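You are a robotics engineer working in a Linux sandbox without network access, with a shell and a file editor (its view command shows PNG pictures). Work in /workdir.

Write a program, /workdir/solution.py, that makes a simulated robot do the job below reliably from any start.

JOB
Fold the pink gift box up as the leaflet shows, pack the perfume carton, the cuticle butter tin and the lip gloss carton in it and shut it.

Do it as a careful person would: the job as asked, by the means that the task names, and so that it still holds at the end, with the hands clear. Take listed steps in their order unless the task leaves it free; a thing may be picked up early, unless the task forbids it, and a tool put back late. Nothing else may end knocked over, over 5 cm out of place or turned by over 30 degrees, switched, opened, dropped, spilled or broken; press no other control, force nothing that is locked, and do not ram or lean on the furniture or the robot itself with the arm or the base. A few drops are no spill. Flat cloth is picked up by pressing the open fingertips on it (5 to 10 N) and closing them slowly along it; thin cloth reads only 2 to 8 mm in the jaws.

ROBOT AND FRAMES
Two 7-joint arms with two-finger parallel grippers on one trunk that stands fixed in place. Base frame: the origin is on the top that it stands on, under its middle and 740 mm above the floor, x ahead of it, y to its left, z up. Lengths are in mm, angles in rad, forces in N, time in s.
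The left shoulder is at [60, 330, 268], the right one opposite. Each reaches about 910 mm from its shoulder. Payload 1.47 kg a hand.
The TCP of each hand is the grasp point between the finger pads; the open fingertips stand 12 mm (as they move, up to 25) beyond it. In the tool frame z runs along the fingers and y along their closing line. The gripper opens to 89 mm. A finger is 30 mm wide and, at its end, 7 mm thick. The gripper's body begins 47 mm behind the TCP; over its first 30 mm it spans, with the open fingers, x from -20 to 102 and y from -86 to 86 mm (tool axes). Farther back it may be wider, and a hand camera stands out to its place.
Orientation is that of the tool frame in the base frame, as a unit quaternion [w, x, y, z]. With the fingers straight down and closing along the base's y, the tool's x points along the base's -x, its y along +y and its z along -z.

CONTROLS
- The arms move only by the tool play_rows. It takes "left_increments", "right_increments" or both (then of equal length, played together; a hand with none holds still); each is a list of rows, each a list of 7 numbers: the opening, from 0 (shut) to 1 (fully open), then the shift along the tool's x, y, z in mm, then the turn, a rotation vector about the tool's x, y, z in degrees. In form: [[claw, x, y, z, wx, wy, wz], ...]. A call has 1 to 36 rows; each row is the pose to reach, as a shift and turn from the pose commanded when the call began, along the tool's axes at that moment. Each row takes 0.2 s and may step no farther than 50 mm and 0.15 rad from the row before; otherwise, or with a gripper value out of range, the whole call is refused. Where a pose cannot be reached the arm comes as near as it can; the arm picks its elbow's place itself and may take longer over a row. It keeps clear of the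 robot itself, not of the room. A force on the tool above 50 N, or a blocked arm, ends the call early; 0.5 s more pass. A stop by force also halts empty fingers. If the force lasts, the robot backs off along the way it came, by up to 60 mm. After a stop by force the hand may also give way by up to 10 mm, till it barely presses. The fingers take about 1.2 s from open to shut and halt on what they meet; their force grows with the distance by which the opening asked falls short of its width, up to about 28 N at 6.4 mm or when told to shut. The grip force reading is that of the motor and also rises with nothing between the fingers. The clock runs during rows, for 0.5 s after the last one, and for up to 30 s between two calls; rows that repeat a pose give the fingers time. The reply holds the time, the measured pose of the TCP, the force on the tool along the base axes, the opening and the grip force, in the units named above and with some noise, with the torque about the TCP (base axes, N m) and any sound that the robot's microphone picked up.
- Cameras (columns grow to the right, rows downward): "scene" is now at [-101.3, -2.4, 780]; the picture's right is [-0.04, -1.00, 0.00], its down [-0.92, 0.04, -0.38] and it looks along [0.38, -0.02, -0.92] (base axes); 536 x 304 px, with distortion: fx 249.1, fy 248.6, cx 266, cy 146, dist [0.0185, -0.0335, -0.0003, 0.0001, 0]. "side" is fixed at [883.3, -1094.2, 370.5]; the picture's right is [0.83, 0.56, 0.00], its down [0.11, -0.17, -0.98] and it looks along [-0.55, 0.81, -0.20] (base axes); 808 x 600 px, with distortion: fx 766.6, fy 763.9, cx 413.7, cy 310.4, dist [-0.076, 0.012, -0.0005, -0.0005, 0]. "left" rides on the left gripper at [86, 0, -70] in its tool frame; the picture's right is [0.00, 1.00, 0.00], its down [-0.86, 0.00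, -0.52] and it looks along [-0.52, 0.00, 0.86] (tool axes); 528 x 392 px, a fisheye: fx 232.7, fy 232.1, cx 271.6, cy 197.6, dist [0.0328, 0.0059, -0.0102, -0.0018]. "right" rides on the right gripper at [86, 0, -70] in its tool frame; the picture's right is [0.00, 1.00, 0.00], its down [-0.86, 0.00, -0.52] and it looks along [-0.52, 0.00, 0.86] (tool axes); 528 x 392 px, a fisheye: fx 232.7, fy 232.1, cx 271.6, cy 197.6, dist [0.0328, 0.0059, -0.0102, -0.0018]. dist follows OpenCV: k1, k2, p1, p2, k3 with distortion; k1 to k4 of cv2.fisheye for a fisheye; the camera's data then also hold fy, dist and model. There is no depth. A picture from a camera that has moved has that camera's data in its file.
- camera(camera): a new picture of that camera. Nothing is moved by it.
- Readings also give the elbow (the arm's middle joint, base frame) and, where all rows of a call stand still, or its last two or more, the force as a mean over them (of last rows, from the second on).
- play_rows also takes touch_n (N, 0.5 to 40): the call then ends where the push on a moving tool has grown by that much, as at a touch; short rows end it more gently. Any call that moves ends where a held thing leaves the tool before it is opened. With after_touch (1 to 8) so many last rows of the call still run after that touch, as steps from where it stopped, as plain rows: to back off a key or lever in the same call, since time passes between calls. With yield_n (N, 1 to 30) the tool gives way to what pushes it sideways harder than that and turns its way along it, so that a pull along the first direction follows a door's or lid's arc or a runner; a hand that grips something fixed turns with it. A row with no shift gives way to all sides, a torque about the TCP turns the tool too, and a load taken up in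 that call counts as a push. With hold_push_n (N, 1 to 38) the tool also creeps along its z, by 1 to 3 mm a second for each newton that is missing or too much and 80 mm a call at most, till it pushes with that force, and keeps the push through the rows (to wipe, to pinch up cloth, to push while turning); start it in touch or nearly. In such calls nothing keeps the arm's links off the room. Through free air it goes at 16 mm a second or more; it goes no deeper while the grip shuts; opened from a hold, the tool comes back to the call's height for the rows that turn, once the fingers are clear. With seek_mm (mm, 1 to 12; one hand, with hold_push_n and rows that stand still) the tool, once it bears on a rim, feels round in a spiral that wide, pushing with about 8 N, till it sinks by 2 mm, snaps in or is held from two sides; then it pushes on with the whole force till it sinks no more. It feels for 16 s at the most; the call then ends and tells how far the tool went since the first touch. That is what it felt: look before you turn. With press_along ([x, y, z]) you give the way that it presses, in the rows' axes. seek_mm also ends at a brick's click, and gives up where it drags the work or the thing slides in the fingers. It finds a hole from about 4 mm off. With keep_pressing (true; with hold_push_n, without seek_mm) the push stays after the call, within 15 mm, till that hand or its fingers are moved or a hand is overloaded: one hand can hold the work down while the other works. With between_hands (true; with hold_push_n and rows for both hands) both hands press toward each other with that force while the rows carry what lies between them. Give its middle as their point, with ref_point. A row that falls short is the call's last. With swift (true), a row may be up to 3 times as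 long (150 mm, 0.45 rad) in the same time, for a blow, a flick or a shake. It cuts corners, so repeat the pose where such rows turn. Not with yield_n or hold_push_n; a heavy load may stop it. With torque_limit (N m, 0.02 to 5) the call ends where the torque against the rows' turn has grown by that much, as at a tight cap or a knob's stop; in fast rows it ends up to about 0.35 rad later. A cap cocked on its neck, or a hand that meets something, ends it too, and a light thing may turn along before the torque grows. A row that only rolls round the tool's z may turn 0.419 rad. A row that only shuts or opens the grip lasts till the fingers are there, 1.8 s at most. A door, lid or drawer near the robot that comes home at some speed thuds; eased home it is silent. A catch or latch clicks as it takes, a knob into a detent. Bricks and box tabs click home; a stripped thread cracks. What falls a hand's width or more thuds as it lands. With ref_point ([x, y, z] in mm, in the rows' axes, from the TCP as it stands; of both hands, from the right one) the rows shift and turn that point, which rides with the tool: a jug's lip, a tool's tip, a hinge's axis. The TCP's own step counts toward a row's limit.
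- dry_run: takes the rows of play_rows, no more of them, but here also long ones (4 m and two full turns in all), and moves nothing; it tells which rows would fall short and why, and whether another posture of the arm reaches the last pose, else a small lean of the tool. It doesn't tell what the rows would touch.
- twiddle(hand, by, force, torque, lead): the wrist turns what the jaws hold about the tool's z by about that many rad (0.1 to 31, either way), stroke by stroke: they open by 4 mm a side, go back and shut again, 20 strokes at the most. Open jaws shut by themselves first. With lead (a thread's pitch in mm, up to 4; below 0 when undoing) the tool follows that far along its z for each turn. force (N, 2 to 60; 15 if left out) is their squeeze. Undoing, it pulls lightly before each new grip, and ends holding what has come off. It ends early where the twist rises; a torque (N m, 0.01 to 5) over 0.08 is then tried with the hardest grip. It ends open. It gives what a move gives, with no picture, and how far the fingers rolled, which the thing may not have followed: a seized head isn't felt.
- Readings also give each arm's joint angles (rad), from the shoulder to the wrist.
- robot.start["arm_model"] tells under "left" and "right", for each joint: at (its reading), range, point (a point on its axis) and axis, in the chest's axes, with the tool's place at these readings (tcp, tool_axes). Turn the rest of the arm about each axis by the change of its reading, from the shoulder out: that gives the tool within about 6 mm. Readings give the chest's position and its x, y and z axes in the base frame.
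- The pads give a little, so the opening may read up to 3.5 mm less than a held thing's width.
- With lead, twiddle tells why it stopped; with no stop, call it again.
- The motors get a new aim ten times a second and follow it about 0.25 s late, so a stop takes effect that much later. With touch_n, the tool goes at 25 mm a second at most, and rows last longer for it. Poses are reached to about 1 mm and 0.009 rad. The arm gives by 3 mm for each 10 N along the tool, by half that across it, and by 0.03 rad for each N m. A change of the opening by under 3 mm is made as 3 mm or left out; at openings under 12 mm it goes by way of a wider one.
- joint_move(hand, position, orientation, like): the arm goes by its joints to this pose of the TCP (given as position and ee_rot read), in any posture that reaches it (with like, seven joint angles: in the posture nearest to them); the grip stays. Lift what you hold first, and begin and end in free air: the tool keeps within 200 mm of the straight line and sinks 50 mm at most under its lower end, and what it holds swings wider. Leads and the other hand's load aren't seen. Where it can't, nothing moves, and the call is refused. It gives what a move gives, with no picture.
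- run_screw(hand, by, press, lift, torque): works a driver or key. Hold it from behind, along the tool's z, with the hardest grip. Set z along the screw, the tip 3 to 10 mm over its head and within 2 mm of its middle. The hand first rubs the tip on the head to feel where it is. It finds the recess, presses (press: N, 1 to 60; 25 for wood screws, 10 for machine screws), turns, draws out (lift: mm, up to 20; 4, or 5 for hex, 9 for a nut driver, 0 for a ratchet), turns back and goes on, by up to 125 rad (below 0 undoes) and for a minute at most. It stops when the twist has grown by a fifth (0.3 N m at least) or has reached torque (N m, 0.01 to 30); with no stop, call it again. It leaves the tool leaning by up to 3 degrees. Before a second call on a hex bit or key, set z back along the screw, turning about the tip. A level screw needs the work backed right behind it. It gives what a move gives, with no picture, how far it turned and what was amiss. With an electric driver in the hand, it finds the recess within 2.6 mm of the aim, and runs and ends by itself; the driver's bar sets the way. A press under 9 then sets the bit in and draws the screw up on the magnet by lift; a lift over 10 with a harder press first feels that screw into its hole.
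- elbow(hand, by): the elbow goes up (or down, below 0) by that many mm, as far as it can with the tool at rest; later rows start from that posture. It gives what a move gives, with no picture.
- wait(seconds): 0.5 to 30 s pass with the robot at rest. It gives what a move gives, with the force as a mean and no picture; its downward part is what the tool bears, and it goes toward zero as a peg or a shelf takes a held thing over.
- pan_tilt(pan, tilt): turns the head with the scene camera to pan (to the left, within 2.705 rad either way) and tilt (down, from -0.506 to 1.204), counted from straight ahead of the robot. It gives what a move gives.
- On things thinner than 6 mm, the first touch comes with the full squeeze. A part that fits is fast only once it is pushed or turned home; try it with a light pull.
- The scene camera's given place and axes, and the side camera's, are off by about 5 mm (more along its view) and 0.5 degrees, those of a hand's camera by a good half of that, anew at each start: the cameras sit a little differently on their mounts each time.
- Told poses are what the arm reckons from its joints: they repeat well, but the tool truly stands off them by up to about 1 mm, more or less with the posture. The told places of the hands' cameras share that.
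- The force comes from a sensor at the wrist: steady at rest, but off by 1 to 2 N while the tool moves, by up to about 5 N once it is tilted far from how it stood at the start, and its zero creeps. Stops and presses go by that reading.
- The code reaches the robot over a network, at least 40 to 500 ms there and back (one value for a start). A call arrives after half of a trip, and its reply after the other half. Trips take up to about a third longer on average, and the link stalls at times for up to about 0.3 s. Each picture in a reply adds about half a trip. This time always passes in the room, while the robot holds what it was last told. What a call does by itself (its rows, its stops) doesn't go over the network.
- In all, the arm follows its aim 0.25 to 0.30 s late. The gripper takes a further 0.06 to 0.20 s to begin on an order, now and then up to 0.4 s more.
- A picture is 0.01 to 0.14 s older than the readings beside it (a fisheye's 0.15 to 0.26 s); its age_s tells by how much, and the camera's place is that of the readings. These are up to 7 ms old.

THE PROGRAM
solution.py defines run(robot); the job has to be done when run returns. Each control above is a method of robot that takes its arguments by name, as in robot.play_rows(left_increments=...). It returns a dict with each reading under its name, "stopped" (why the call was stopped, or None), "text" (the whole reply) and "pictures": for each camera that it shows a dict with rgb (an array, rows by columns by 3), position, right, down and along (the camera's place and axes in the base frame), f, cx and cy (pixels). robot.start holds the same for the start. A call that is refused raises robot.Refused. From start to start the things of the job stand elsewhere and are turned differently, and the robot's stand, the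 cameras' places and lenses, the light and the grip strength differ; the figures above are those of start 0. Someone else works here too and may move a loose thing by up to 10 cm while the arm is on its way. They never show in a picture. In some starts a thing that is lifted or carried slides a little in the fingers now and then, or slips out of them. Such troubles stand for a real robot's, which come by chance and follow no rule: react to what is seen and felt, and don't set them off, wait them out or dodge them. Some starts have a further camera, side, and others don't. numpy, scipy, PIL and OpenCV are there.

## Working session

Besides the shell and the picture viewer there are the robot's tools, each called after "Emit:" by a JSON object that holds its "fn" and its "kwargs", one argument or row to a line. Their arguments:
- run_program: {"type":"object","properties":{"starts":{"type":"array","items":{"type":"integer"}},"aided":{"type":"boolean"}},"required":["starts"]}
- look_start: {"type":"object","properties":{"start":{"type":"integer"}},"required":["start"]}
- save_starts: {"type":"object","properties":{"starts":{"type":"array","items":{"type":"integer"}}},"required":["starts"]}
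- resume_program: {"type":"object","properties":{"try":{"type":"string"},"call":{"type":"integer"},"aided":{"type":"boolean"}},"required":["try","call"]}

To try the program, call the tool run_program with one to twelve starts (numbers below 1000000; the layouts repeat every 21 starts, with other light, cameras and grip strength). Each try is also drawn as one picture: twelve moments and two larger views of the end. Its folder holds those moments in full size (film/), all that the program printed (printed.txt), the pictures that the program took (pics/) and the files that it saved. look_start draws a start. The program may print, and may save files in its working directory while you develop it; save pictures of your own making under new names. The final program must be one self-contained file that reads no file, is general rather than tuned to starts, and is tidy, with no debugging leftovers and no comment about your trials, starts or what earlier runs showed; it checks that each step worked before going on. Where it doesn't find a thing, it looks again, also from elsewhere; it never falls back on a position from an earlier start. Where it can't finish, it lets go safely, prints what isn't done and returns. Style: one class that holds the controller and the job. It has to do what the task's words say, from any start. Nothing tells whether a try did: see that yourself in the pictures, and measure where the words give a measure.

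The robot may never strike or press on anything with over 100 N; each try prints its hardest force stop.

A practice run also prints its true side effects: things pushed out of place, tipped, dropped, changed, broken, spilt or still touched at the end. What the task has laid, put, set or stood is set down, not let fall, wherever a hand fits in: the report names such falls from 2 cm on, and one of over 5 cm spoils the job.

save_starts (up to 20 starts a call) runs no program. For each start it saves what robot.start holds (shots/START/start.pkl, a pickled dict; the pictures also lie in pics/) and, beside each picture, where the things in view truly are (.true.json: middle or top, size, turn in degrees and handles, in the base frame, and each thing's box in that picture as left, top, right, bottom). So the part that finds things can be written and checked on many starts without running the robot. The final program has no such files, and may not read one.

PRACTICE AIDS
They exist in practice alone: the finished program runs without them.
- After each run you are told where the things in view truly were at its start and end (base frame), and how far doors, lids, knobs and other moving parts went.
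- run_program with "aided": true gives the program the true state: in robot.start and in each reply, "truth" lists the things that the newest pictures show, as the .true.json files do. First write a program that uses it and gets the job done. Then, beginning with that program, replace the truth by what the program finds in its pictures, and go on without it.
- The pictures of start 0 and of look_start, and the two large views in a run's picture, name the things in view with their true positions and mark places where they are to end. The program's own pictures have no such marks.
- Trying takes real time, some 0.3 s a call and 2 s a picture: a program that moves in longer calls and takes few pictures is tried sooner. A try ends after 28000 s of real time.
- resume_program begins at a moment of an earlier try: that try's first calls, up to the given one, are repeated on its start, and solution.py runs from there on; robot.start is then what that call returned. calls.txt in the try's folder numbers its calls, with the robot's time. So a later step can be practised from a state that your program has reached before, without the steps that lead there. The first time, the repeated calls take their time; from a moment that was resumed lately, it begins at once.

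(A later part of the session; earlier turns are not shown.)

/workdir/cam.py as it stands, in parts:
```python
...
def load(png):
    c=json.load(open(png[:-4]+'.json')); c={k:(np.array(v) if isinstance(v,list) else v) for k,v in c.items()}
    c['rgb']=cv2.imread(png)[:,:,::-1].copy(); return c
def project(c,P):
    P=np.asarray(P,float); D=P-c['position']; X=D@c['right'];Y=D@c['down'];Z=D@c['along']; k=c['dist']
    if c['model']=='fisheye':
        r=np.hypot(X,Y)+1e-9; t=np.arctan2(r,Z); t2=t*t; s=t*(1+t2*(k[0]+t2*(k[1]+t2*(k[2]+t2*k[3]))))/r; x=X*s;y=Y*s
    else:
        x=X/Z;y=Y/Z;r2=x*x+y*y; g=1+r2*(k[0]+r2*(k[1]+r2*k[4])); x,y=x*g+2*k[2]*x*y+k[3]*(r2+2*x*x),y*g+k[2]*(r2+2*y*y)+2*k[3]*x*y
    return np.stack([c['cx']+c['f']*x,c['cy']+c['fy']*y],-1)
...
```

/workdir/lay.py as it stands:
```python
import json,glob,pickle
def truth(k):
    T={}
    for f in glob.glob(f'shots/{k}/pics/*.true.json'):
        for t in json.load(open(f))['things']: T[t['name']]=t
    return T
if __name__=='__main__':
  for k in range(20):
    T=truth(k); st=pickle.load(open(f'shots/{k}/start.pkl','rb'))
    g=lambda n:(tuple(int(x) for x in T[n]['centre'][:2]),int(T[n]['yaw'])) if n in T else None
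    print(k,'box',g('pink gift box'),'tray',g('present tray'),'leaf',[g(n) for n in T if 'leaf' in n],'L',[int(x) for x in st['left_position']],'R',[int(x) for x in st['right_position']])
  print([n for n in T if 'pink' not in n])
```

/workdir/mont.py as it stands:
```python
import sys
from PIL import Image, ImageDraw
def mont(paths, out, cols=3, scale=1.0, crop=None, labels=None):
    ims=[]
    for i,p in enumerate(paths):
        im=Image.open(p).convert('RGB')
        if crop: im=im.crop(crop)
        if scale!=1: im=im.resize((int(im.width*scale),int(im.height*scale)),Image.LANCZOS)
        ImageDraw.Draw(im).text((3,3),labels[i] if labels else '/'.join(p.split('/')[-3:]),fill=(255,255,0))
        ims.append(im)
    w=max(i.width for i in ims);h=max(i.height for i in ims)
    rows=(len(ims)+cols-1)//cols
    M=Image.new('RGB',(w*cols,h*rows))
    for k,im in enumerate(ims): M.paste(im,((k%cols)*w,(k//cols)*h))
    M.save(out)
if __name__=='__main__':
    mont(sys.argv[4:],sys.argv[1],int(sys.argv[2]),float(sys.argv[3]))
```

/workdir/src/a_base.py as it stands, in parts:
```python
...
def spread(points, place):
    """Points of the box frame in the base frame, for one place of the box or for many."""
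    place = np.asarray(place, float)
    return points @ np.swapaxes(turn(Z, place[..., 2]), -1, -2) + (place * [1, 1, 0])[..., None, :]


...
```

```bash
cd /workdir && python lay.py | cut -c1-170; cat > t.py <<'E'
from aid import *
from cam import *
from lay import truth
for k in range(20):
    T=truth(k); b=T['pink gift box']; pl=np.array([*b['centre'][:2],b['yaw']]); s=''
    for cam in ('scene','left','right'):
        c=load(f'shots/{k}/pics/000_{cam}.png'); im=cv2.GaussianBlur(c['rgb'].astype(np.float32),(0,0),1)+2
        ch=np.log(im[...,[0,2]]/im[...,1:2]); H,W=im.shape[:2]
        def at(P):
            uv=project(c,P); ok=(uv[:,0]>2)&(uv[:,0]<W-3)&(uv[:,1]>2)&(uv[:,1]<H-3)&((P-c['position'])@c['along']>50); uv=uv[ok].astype(int); return ch[uv[:,1],uv[:,0]],im[uv[:,1],uv[:,0],1]
        g=np.array([(u,v,3.) for u in range(-70,71,10) for v in range(-100,200,10)]); p,pb=at(spread(g,pl))
        w=ch[(ch[...,1]<-.33)&(im[...,1]>30)]
        gr=ch[(im.min(-1)>90)&(im.max(-1)<250)&(abs(ch).max(-1)<.3)]
        f=lambda a: '  -      -  ' if len(a)<20 else '%5.2f %5.2f'%tuple(np.median(a,0))
        s+=f' | p {f(p)} w {f(w)} g {f(gr)}'
    print('%2d'%k,s)
E
python t.py
```

```text
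0 box ((195, -210), 90) tray ((241, 230), -6) leaf [] L [413, 207, 310] R [379, -98, 302]
1 box ((188, -153), 104) tray ((233, 241), -160) leaf [] L [381, 262, 327] R [388, -52, 328]
2 box ((100, -158), -94) tray ((177, -548), -83) leaf [((492, -152), -94)] L [462, -16, 280] R [65, -623, 288]
3 box ((98, -140), -87) tray ((214, -550), 116) leaf [((482, -169), -89)] L [457, -70, 245] R [67, -623, 253]
4 box ((102, -144), -83) tray ((212, -549), 113) leaf [((493, -145), -82)] L [385, -67, 335] R [66, -623, 245]
5 box ((210, -188), 116) tray ((164, 190), -98) leaf [] L [360, 154, 333] R [407, -219, 308]
6 box ((144, -140), 71) tray ((434, 50), 142) leaf [] L [454, 86, 245] R [411, -211, 297]
7 box ((42, -169), -84) tray ((56, -556), -174) leaf [((442, -303), -93)] L [388, -51, 336] R [68, -730, 342]
8 box ((162, 44), 72) tray ((128, 495), -71) leaf [] L [65, 623, 342] R [389, 37, 295]
9 box ((184, -114), 56) tray ((496, 154), -65) leaf [] L [506, 222, 325] R [442, -135, 279]
10 box ((117, -132), 82) tray ((381, 81), 108) leaf [] L [434, 159, 239] R [510, -298, 240]
11 box ((103, -153), -92) tray ((165, -502), 95) leaf [((486, -153), -90)] L [456, -75, 273] R [66, -623, 288]
12 box ((119, -155), -71) tray ((108, -560), 28) leaf [((460, -269), -108)] L [458, -63, 258] R [66, -623, 266]
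13 box ((152, -106), 107) tray ((224, 266), 180) leaf [] L [346, 406, 339] R [462, 3, 311]
14 box ((113, -123), -86) tray ((225, -518), -132) leaf [((491, -156), -86)] L [387, -56, 279] R [65, -623, 235]
15 box ((209, -132), 101) tray ((121, 189), 90) leaf [] L [407, 220, 274] R [377, -103, 318]
16 box ((87, -159), -102) tray ((209, -542), -14) leaf [((473, -269), -97)] L [461, -29, 236] R [66, -623, 290]
17 box ((142, 83), 111) tray ((85, 503), 83) leaf [] L [66, 623, 248] R [385, 70, 306]
18 box ((55, -163), -84) tray ((82, -527), -71) leaf [((434, -154), -81)] L [501, -50, 256] R [68, -730, 322]
19 box ((112, -170), -91) tray ((105, -560), -149) leaf [((487, -161), -92)] L [388, -49, 292] R [66, -623, 335]
['perfume carton', 'cuticle butter tin', 'lip gloss carton', 'gift box leaflet', 'present tray']
 0  | p  0.30  0.00 w  0.15 -0.39 g -0.01 -0.05 | p  0.35 -0.02 w  0.22 -0.39 g  0.07 -0.09 | p  0.26  0.03 w  0.12 -0.36 g -0.03 -0.06
 1  | p  0.32  0.01 w  0.25 -0.41 g  0.08 -0.10 | p  0.27  0.01 w  0.19 -0.37 g  0.04 -0.09 | p  0.28  0.01 w  0.20 -0.38 g  0.05 -0.11
 2  | p  0.29  0.03 w  0.16 -0.36 g  0.01 -0.06 | p  0.35  0.03 w  0.18 -0.35 g  0.04 -0.05 | p  0.17  0.05 w  0.23 -0.36 g  0.07 -0.04
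 3  | p  0.29  0.07 w  0.19 -0.36 g  0.01 -0.03 | p  0.33  0.05 w  0.18 -0.35 g  0.04 -0.04 | p  0.12  0.04 w  0.20 -0.37 g  0.05 -0.06
 4  | p  0.28  0.03 w  0.15 -0.35 g -0.00 -0.03 | p  0.31  0.01 w  0.16 -0.35 g  0.04 -0.09 | p  0.06 -0.00 w  0.15 -0.35 g  0.01 -0.05
 5  | p  0.25  0.06 w  0.17 -0.38 g  0.01 -0.05 | p  0.28  0.05 w  0.18 -0.37 g  0.02 -0.06 | p  0.26  0.07 w  0.16 -0.36 g -0.01 -0.05
 6  | p  0.30 -0.02 w  0.13 -0.37 g  0.01 -0.11 | p  0.31 -0.04 w  0.15 -0.38 g  0.03 -0.12 | p  0.33 -0.02 w  0.15 -0.37 g  0.02 -0.13
 7  | p  0.24  0.05 w  0.13 -0.34 g -0.02 -0.06 | p  0.33  0.00 w  0.18 -0.35 g  0.07 -0.10 | p  0.30 -0.02 w  0.23 -0.36 g  0.09 -0.07
 8  | p  0.36 -0.01 w  0.20 -0.38 g  0.06 -0.11 | p  0.11 -0.08 w  0.20 -0.37 g  0.06 -0.08 | p  0.38 -0.01 w  0.22 -0.38 g  0.08 -0.14
 9  | p  0.33 -0.01 w  0.16 -0.38 g  0.03 -0.09 | p  0.35 -0.06 w  0.17 -0.40 g  0.05 -0.11 | p  0.35 -0.04 w  0.16 -0.37 g  0.04 -0.12
10  | p  0.36 -0.02 w  0.19 -0.38 g  0.06 -0.12 | p  0.03 -0.01 w  0.19 -0.38 g  0.08 -0.11 | p   -      -   w  0.19 -0.38 g  0.06 -0.09
11  | p  0.25  0.08 w  0.15 -0.35 g -0.02 -0.01 | p  0.33  0.02 w  0.17 -0.35 g  0.04 -0.05 | p  0.09  0.03 w  0.16 -0.36 g  0.01 -0.04
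12  | p  0.34  0.02 w  0.17 -0.37 g  0.04 -0.08 | p  0.45 -0.02 w  0.23 -0.39 g  0.13 -0.10 | p  0.13 -0.01 w  0.21 -0.42 g  0.03 -0.05
13  | p  0.38 -0.01 w  0.22 -0.39 g  0.06 -0.07 | p  0.12  0.03 w  0.17 -0.39 g -0.01 -0.04 | p   -      -   w  0.20 -0.38 g  0.03 -0.10
14  | p  0.38  0.04 w  0.21 -0.38 g  0.03 -0.01 | p  0.40  0.04 w  0.20 -0.36 g  0.08 -0.05 | p  0.04  0.03 w  0.17 -0.34 g -0.01  0.03
15  | p  0.43 -0.09 w  0.28 -0.51 g  0.10 -0.11 | p  0.39 -0.06 w  0.19 -0.40 g  0.04 -0.07 | p  0.41 -0.06 w  0.21 -0.40 g  0.05 -0.07
16  | p  0.30  0.07 w  0.19 -0.36 g  0.02 -0.03 | p  0.36  0.00 w  0.17 -0.36 g  0.06 -0.06 | p  0.21  0.02 w  0.23 -0.40 g  0.01 -0.07
17  | p  0.28  0.08 w  0.20 -0.38 g  0.04 -0.06 | p  0.12 -0.02 w  0.21 -0.36 g  0.09 -0.09 | p  0.29  0.07 w  0.19 -0.37 g  0.02 -0.06
18  | p  0.28  0.07 w  0.17 -0.36 g -0.01 -0.03 | p   -      -   w  0.20 -0.35 g  0.05 -0.03 | p  0.22  0.02 w  0.17 -0.37 g  0.02 -0.07
19  | p  0.32  0.03 w  0.16 -0.35 g  0.00 -0.05 | p  0.36  0.01 w  0.18 -0.37 g  0.05 -0.05 | p  0.23 -0.00 w  0.20 -0.35 g  0.06 -0.01
```

```bash
cd /workdir && ls runs/060_start9/pics/*.png | tr '\n' ' '; python mont.py v/m.png 3 1.15 shots/0/pics/000_right.png shots/2/pics/000_left.png shots/15/pics/000_right.png $(ls runs/060_start9/pics/*_right.png | sed -n '1p;2p') $(ls runs/060_start9/pics/*_left.png | tail -1)
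```

```text
runs/060_start9/pics/407_side.png runs/060_start9/pics/408_scene.png runs/060_start9/pics/409_side.png runs/060_start9/pics/417_right.png runs/060_start9/pics/422_left.png runs/060_start9/pics/423_right.png runs/060_start9/pics/424_scene.png runs/060_start9/pics/433_right.png runs/060_start9/pics/438_left.png runs/060_start9/pics/439_right.png runs/060_start9/pics/440_scene.png runs/060_start9/pics/450_left.png runs/060_start9/pics/455_left.png runs/060_start9/pics/456_right.png runs/060_start9/pics/457_scene.png 
```

View /workdir/v/m.png

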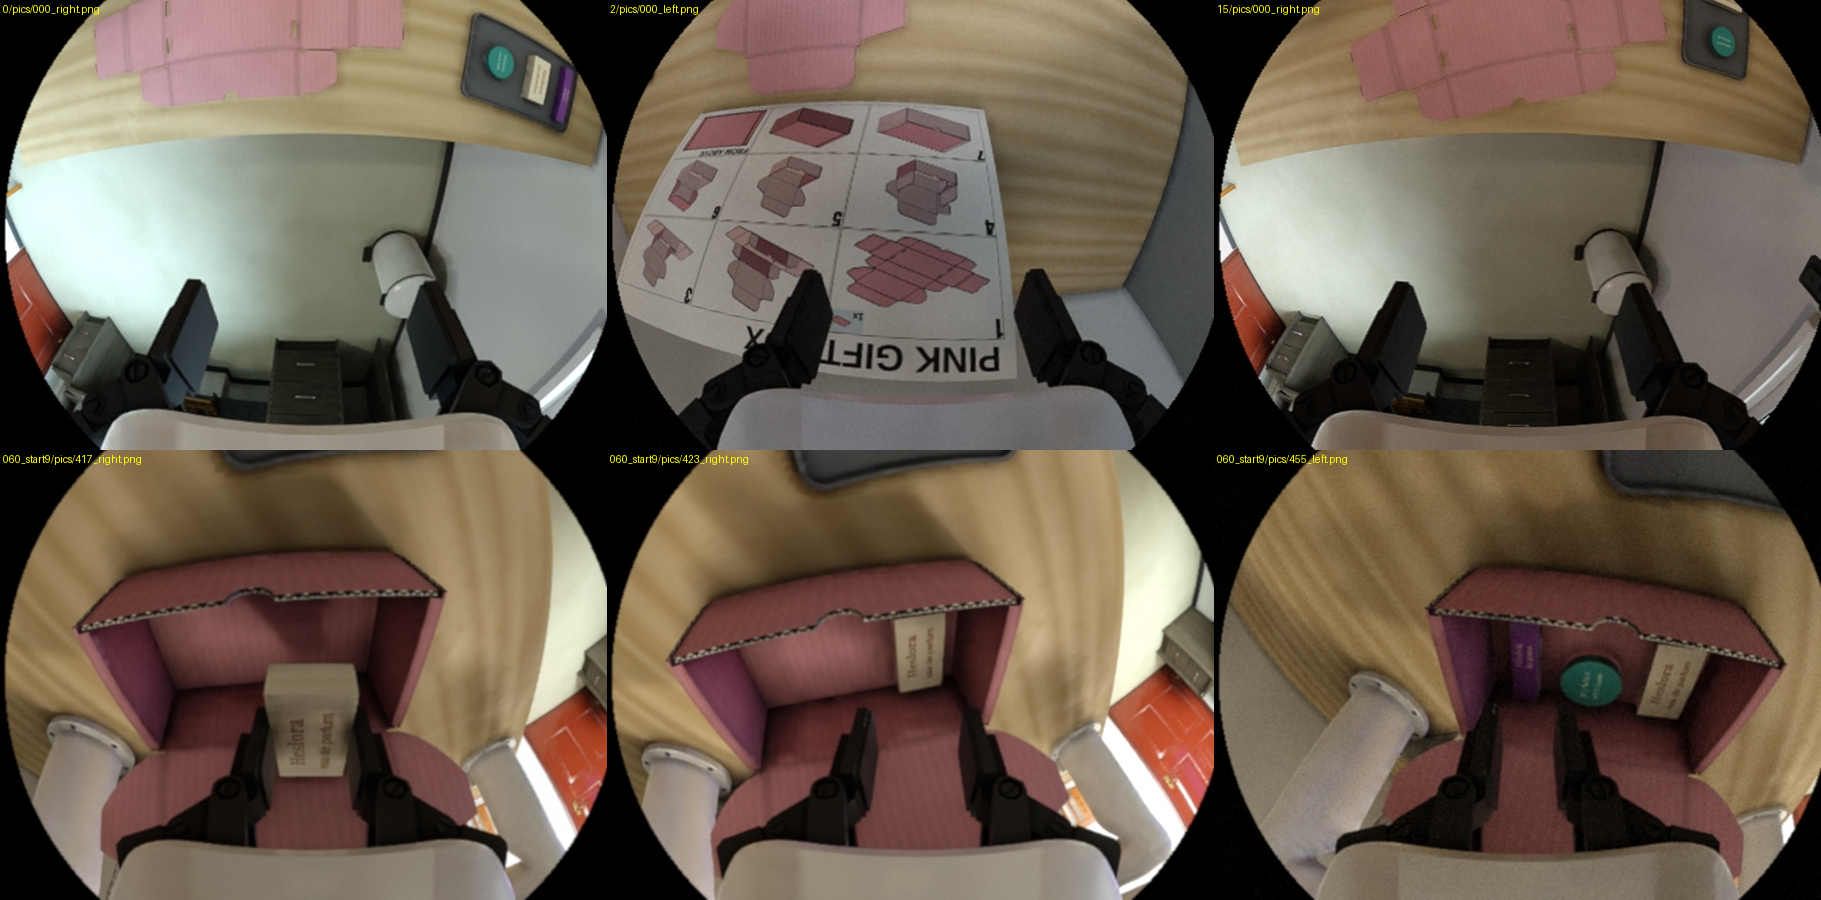

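```bash
cd /workdir; ls; wc -l src/*.py aid.py
```

```text
__pycache__
aid.py
build.py
cam.py
clash.py
dev.py
fitk.py
job.py
kin.py
lay.py
mont.py
offline.py
ops.py
pics
runs
shots
solution.py
src
start0
t.py
topv.py
v
why.py
  191 src/a_base.py
  129 src/b_move.py
  243 src/c_plan.py
  407 src/e_job.py
   57 aid.py
 1027 total
```

```bash
cd /workdir; cat src/a_base.py src/b_move.py
```

```text
"""Folds the pink gift box, packs the three presents and shuts the lid.

Box frame: u runs along the floor's long side, v from the front wall to the lid, z up. Lengths are in mm and
angles in degrees. Every step is a set of hand poses in that frame; a planner picks the hands and the place on
the table where the step can be done, and the box is looked at before and after it.
"""
import itertools
import re
from collections import namedtuple

import cv2
import numpy as np
from scipy.spatial.transform import Rotation

Pose = namedtuple('Pose', 'p R o')  # TCP position, tool axes, opening

X, Y, Z = np.eye(3)
HANDS = ('left', 'right')
OTHER = {'left': 'right', 'right': 'left'}
SHOULDER = {'left': np.array([60., 330, 268]), 'right': np.array([60., -330, 268])}
UPPER_ARM, FOREARM, WRIST_BACK, WRIST_ASIDE = 297.7, 351.2, 247., 76.
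OPEN = 88.7
CARD = 3.
LEAFLET = (420., 152., 265.)  # width, depth and height of the leaning board
TRAY = (240., 130.)

# The presents: length, width, height, and the way into the box. Each station of that way has the present's u and v,
# its height over the floor, its tilt toward the box's middle and its twist.
Present = namedtuple('Present', 'length width height way')
PRESENTS = {
    'perfume carton': Present(70, 36, 18, ((-24, 2, 80, 8, 0), (-26, 4, 14, 12, 0), (-30, 6, 3, 14, 0), (-52, 10, 2, 15, 0))),
    'cuticle butter tin': Present(47, 47, 17, ((17, 6, 80, 3, 0), (18, 14, 14, 3, 0), (18, 16, 3, 3, 0), (3, 24, 2, 0, 0))),
    'lip gloss carton': Present(95, 20, 17, ((20, -2, 80, 4, 35), (20, -2, 27, 4, 35), (38, 0, 27, 10, 0), (54, 0, 24, 14, 0),
                                             (54, 1, 3, 14, 0), (55, 5.5, 2, 14, 0))),
}

# Balls (x, y, z, radius) round the camera post, and round the room that an arm takes up over its own foot.
POST = np.array([(0, 0, 25, 52), (60, 0, 100, 32), (0, 0, 100, 40), (-85, 0, 100, 40)]
                + [(15 - .23 * z, 0, z, 30) for z in range(160, 800, 55)], float)
COLUMN = {hand: np.array([(*SHOULDER[hand][:2], z, 62 if z < 200 else 100) for z in range(30, 600, 70)])
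          for hand in HANDS}


def _panels():
    """Panels of the blank, parents first: name -> (parent, point on the crease, way out from it, outline)."""
    def span(u, v0, v1):
        return [(-u, v0), (u, v0), (u, v1), (-u, v1)]
    panels = {
        'floor': (None, (0, 0), (0, 0), span(93.3, -54, 54)),
        'front': ('floor', (0, -54), (0, -1), [(-90, -54), (-90, -117), (-10, -117), (-7, -110), (0, -107),
                                               (7, -110), (10, -117), (90, -117), (90, -54)]),
        'back': ('floor', (0, 54), (0, 1), span(90, 54, 117)),
        'lid': ('back', (0, 117), (0, 1), span(82, 117, 221.4)),
        'tuck': ('lid', (0, 221.4), (0, 1), span(82, 221.4, 278)),
    }
    ear = [(90, 57), (139, 57), (139, 98), (120, 113), (90, 113)]
    sides = {
        'front ear': ('front', 90, [(u, -v) for u, v in ear]),
        'back ear': ('back', 90, ear),
        'outer': ('floor', 93.3, [(93.3, -54), (156.3, -54), (156.3, 54), (93.3, 54)]),
        'top': ('outer', 156.3, [(156.3, -51), (163.3, -51), (163.3, 51), (156.3, 51)]),
        'inner': ('top', 163.3, [(163.3, -51), (225, -48), (225, 48), (163.3, 51)]),
        'wing': ('lid', 82, [(82, 120), (103, 128), (124, 148), (139, 175), (139, 198), (82, 217)]),
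    }
    for side in (1, -1):
        for name, (parent, crease, outline) in sides.items():
            parent = (parent, side) if parent in sides else parent
            panels[name, side] = (parent, (side * crease, 0), (side, 0), [(side * u, v) for u, v in outline])
    return panels


PANELS = _panels()


class Failed(Exception):
    """The job cannot go on."""


class Blocked(Exception):
    """A move did not get where it was meant to."""


def unit(v):
    v = np.asarray(v, float)
    return v / np.maximum(np.linalg.norm(v, axis=-1, keepdims=True), 1e-9)


def dot(a, b):
    return np.sum(a * b, axis=-1)


def wrap(angle):
    return (angle + 180) % 360 - 180


def heading(v):
    return np.degrees(np.arctan2(v[..., 1], v[..., 0]))


def cos(angle):
    return np.cos(np.radians(angle))


def sin(angle):
    return np.sin(np.radians(angle))


def turn(axis, angle):
    return Rotation.from_rotvec(np.multiply.outer(np.radians(angle), unit(axis))).as_matrix()


def shortfall(value, wanted, scale):
    """Cost that grows as a clearance falls below what is wanted."""
    return (np.maximum(wanted - value, 0) / scale) ** 2


def risk(gap, wanted):
    """Cost of a gap: slight where it is ample, and steep below what is wanted."""
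    return shortfall(gap, wanted, wanted / 2) + shortfall(gap, 3 * wanted, 3 * wanted)


def aim(camera, lean=(0, 0)):
    """Axes of a tool that points down with its camera toward `camera`, its rear end leaning toward u and v."""
    z = -unit([np.tan(np.radians(lean[0])), np.tan(np.radians(lean[1])), 1])
    x = np.array([camera[0], camera[1], 0.])
    x = unit(x - z * (x @ z))
    return np.column_stack([x, np.cross(z, x), z])


def reach(opening):
    """How far the fingertips stand beyond the TCP."""
    return np.sqrt(55 ** 2 - (opening / 2 - 8.9) ** 2) - 29.7


def tip_at(point, R, opening=0., x=0., y=0.):
    """Pose that brings the spot (x, y) of the fingertips' plane to `point`."""
    return Pose(np.asarray(point, float) - R @ [x, y, reach(opening)], R, opening)


def shifted(pose, by):
    return pose._replace(p=pose.p + by)


def placed(pose, place):
    """A pose of the box frame in the base frame, for one place (x, y, yaw) of the box or for many."""
    place = np.asarray(place, float)
    B = turn(Z, place[..., 2])
    return Pose(B @ pose.p + place * [1, 1, 0], B @ pose.R, pose.o)


def spread(points, place):
    """Points of the box frame in the base frame, for one place of the box or for many."""
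    place = np.asarray(place, float)
    return points @ np.swapaxes(turn(Z, place[..., 2]), -1, -2) + (place * [1, 1, 0])[..., None, :]


def panel_frames(folds):
    """Turn and shift that take each panel from the flat blank to its place at these crease angles."""
    frames = {None: (np.eye(3), np.zeros(3))}
    for name, (parent, crease, out, _) in PANELS.items():
        R, t = frames[parent]
        angle = folds.get(name, 0)
        if angle:
            hinge, fold = np.array([*crease, CARD / 2]), turn(np.cross([*out, 0], Z), angle)
            R, t = R @ fold, t + R @ (hinge - fold @ hinge)
        frames[name] = (R, t)
    return frames


def box_points(folds):
    """Corners, edge middles and middles of all panels."""
    points = []
    for name, (R, t) in panel_frames(folds).items():
        if name:
            corners = np.array([(u, v, CARD / 2) for u, v in PANELS[name][3]])
            points.append(np.vstack([corners, (corners + np.roll(corners, 1, 0)) / 2, corners.mean(0)]) @ R.T + t)
    points = np.vstack(points)
    return points[np.unique(np.round(points / 18), axis=0, return_index=True)[1]]


class Packer:
    def __init__(self, robot):
        self.robot = robot
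        self.reading = robot.start
        self.goal = {hand: self.measured(hand) for hand in HANDS}
        self.busy = set()  # hands that hold something
        self.folds = dict.fromkeys(PANELS, 0.)
        self.place = self.table = self.leaflet = self.tray = None
        self.presents = {}  # name -> x, y, height of the top, yaw
        self.packing_sides = (1, -1)

    # ---- Moving the hands

    def measured(self, hand):
        w, x, y, z = self.reading[hand + '_ee_rot']
        return Pose(np.array(self.reading[hand + '_position']), Rotation.from_quat([x, y, z, w]).as_matrix(),
                    min(self.reading[hand + '_opening'], OPEN))

    def force(self, hand):
        return np.array(self.reading[hand + '_wrist_force'])

    def call(self, control, **arguments):
        try:
            reply = getattr(self.robot, control)(**arguments)
        except self.robot.Refused as refusal:
            raise Blocked(str(refusal))
        if 'left_position' in reply:
            self.reading = reply
        return reply

    def wait(self, seconds):
        self.call('wait', seconds=seconds)

    def move(self, hand, *poses, step=40., rest=0, carrying=False, **options):
        """Go through poses of the base frame. Returns why the move stopped early, or None."""
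        rows, last = [], self.goal[hand]
        for pose in poses:
            swing = Rotation.from_matrix(last.R.T @ pose.R).as_rotvec()
            count = int(np.ceil(max(np.linalg.norm(pose.p - last.p) / step, np.linalg.norm(swing) / .13, 1e-3)))
            rows += [Pose(last.p + (pose.p - last.p) * part, last.R @ Rotation.from_rotvec(swing * part).as_matrix(),
                          pose.o) for part in np.arange(1, count + 1) / count]
            last = pose
        rows += [last] * rest
        while rows:
            stopped, done = self.play(hand, rows[:36], options)
            if stopped and (carrying or 'held thing' not in stopped):
                return stopped
            rows = rows[done:]
        return None

    def play(self, hand, rows, options):
        """Play one call's rows and keep track of the pose that the arm is then commanded to."""
        start = self.goal[hand]
        increments = [[row.o / OPEN, *start.R.T @ (row.p - start.p),
                       *np.degrees(Rotation.from_matrix(start.R.T @ row.R).as_rotvec())] for row in rows]
        reply = self.call('play_rows', **{hand + '_increments': np.array(increments).tolist()}, **options)
        stopped, now = reply['stopped'], self.measured(hand)
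        short = 'out of reach' in reply['text']
        touched = bool(stopped) and 'as much as was asked' in stopped
        row = re.match(r'stopped in row (\d+)', stopped or '')
        if touched and row and 'hold_push_n' not in options:
            before, after = ([start] + rows)[int(row[1]) - 1:int(row[1]) + 1]
            way = unit(after.p - before.p)
            self.goal[hand] = after._replace(p=before.p + way * ((now.p - before.p) @ way))
        elif stopped or short:
            self.goal[hand] = now._replace(o=rows[int(row[1]) - 1].o if row else rows[-1].o)
        else:
            self.goal[hand] = rows[-1]._replace(p=now.p) if 'hold_push_n' in options else rows[-1]
        if short or stopped and not touched and 'held thing' not in stopped:
            raise Blocked(stopped or f'the {hand} hand fell short')
        return stopped, int(row[1]) if row else len(rows)

    def settle(self, hand):
        """In free air the commanded pose is taken to be the measured one, so that small errors do not add up."""
        self.goal[hand] = self.measured(hand)._replace(o=self.goal[hand].o)

    def grip(self, hand, opening):
        self.move(hand, self.goal[hand]._replace(o=opening), rest=1)

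    def follow(self, hand, poses, **options):
        """Go through poses of the box frame."""
        return self.move(hand, *(placed(pose, self.place) for pose in poses), **options)

    def touch(self, hand, way, force=2.5):
        """Move slowly by `way` until the hand touches something."""
        if not self.move(hand, shifted(self.goal[hand], way), step=1.5, touch_n=force):
            raise Blocked(f'the {hand} hand found nothing to touch')

    def give(self, hand):
        """Matrix that turns a force on the tool into the distance by which the arm gives."""
        out = unit((self.goal[hand].p - SHOULDER[hand]) * [1, 1, 0])
        axes = np.column_stack([out, np.cross(Z, out), Z])
        return axes @ np.linalg.inv([[1.9, 0, -1], [0, 1.9, 0], [-1, 0, 2.8]]) @ axes.T

    def load(self, hand, wanted, zero):
        """Press on what the hand touches until the force on it is `wanted` more than `zero`."""
        for _ in range(3):
            missing = wanted + zero - self.force(hand)
            if np.linalg.norm(missing) < 2:
                break
            self.move(hand, shifted(self.goal[hand], -.85 * self.give(hand) @ missing), step=4, rest=1)

    def press(self, hand, force):
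        """Come down on what is under the fingertips and keep pressing on it."""
        self.touch(hand, -Z * 18)
        way = unit(-self.give(hand) @ Z)
        self.busy.add(hand)
        self.move(hand, self.goal[hand], rest=10, hold_push_n=float(force * -way[2]), keep_pressing=True,
                  press_along=(self.goal[hand].R.T @ way).tolist())

    def withdraw(self, hand, distance=75.):
        """Draw the hand back along its fingers."""
        pose = self.goal[hand]
        self.move(hand, shifted(pose, -pose.R[:, 2] * distance), rest=1)
        self.settle(hand)
        self.busy.discard(hand)

    def travel(self, hand, pose, then=()):
        """Go through free air to a pose of the base frame.

        The other hand, if it is free, first makes room for that way and for the poses that follow.
        """
        other = OTHER[hand]
        if other not in self.busy:
            needed = self.route(hand, pose)[0] + list(then)
            balls = self.posture(hand, self.stack(needed))[0]
            if self.gap(balls, self.posture(other, self.measured(other))[0]).min() < 75:
                self.stand_aside(other, needed)
        self.fly(hand, *self.route(hand, pose, self.measured(other)))

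    def fly(self, hand, route, cost):
        self.note('plan', 'route', hand, float(cost))
        if cost > 25:
            raise Blocked(f'there is no free way for the {hand} hand')
        self.move(hand, *route, step=45, rest=1)
        self.settle(hand)
        if np.linalg.norm(self.goal[hand].p - route[-1].p) > .7:
            self.move(hand, route[-1], rest=1)
            self.settle(hand)
```

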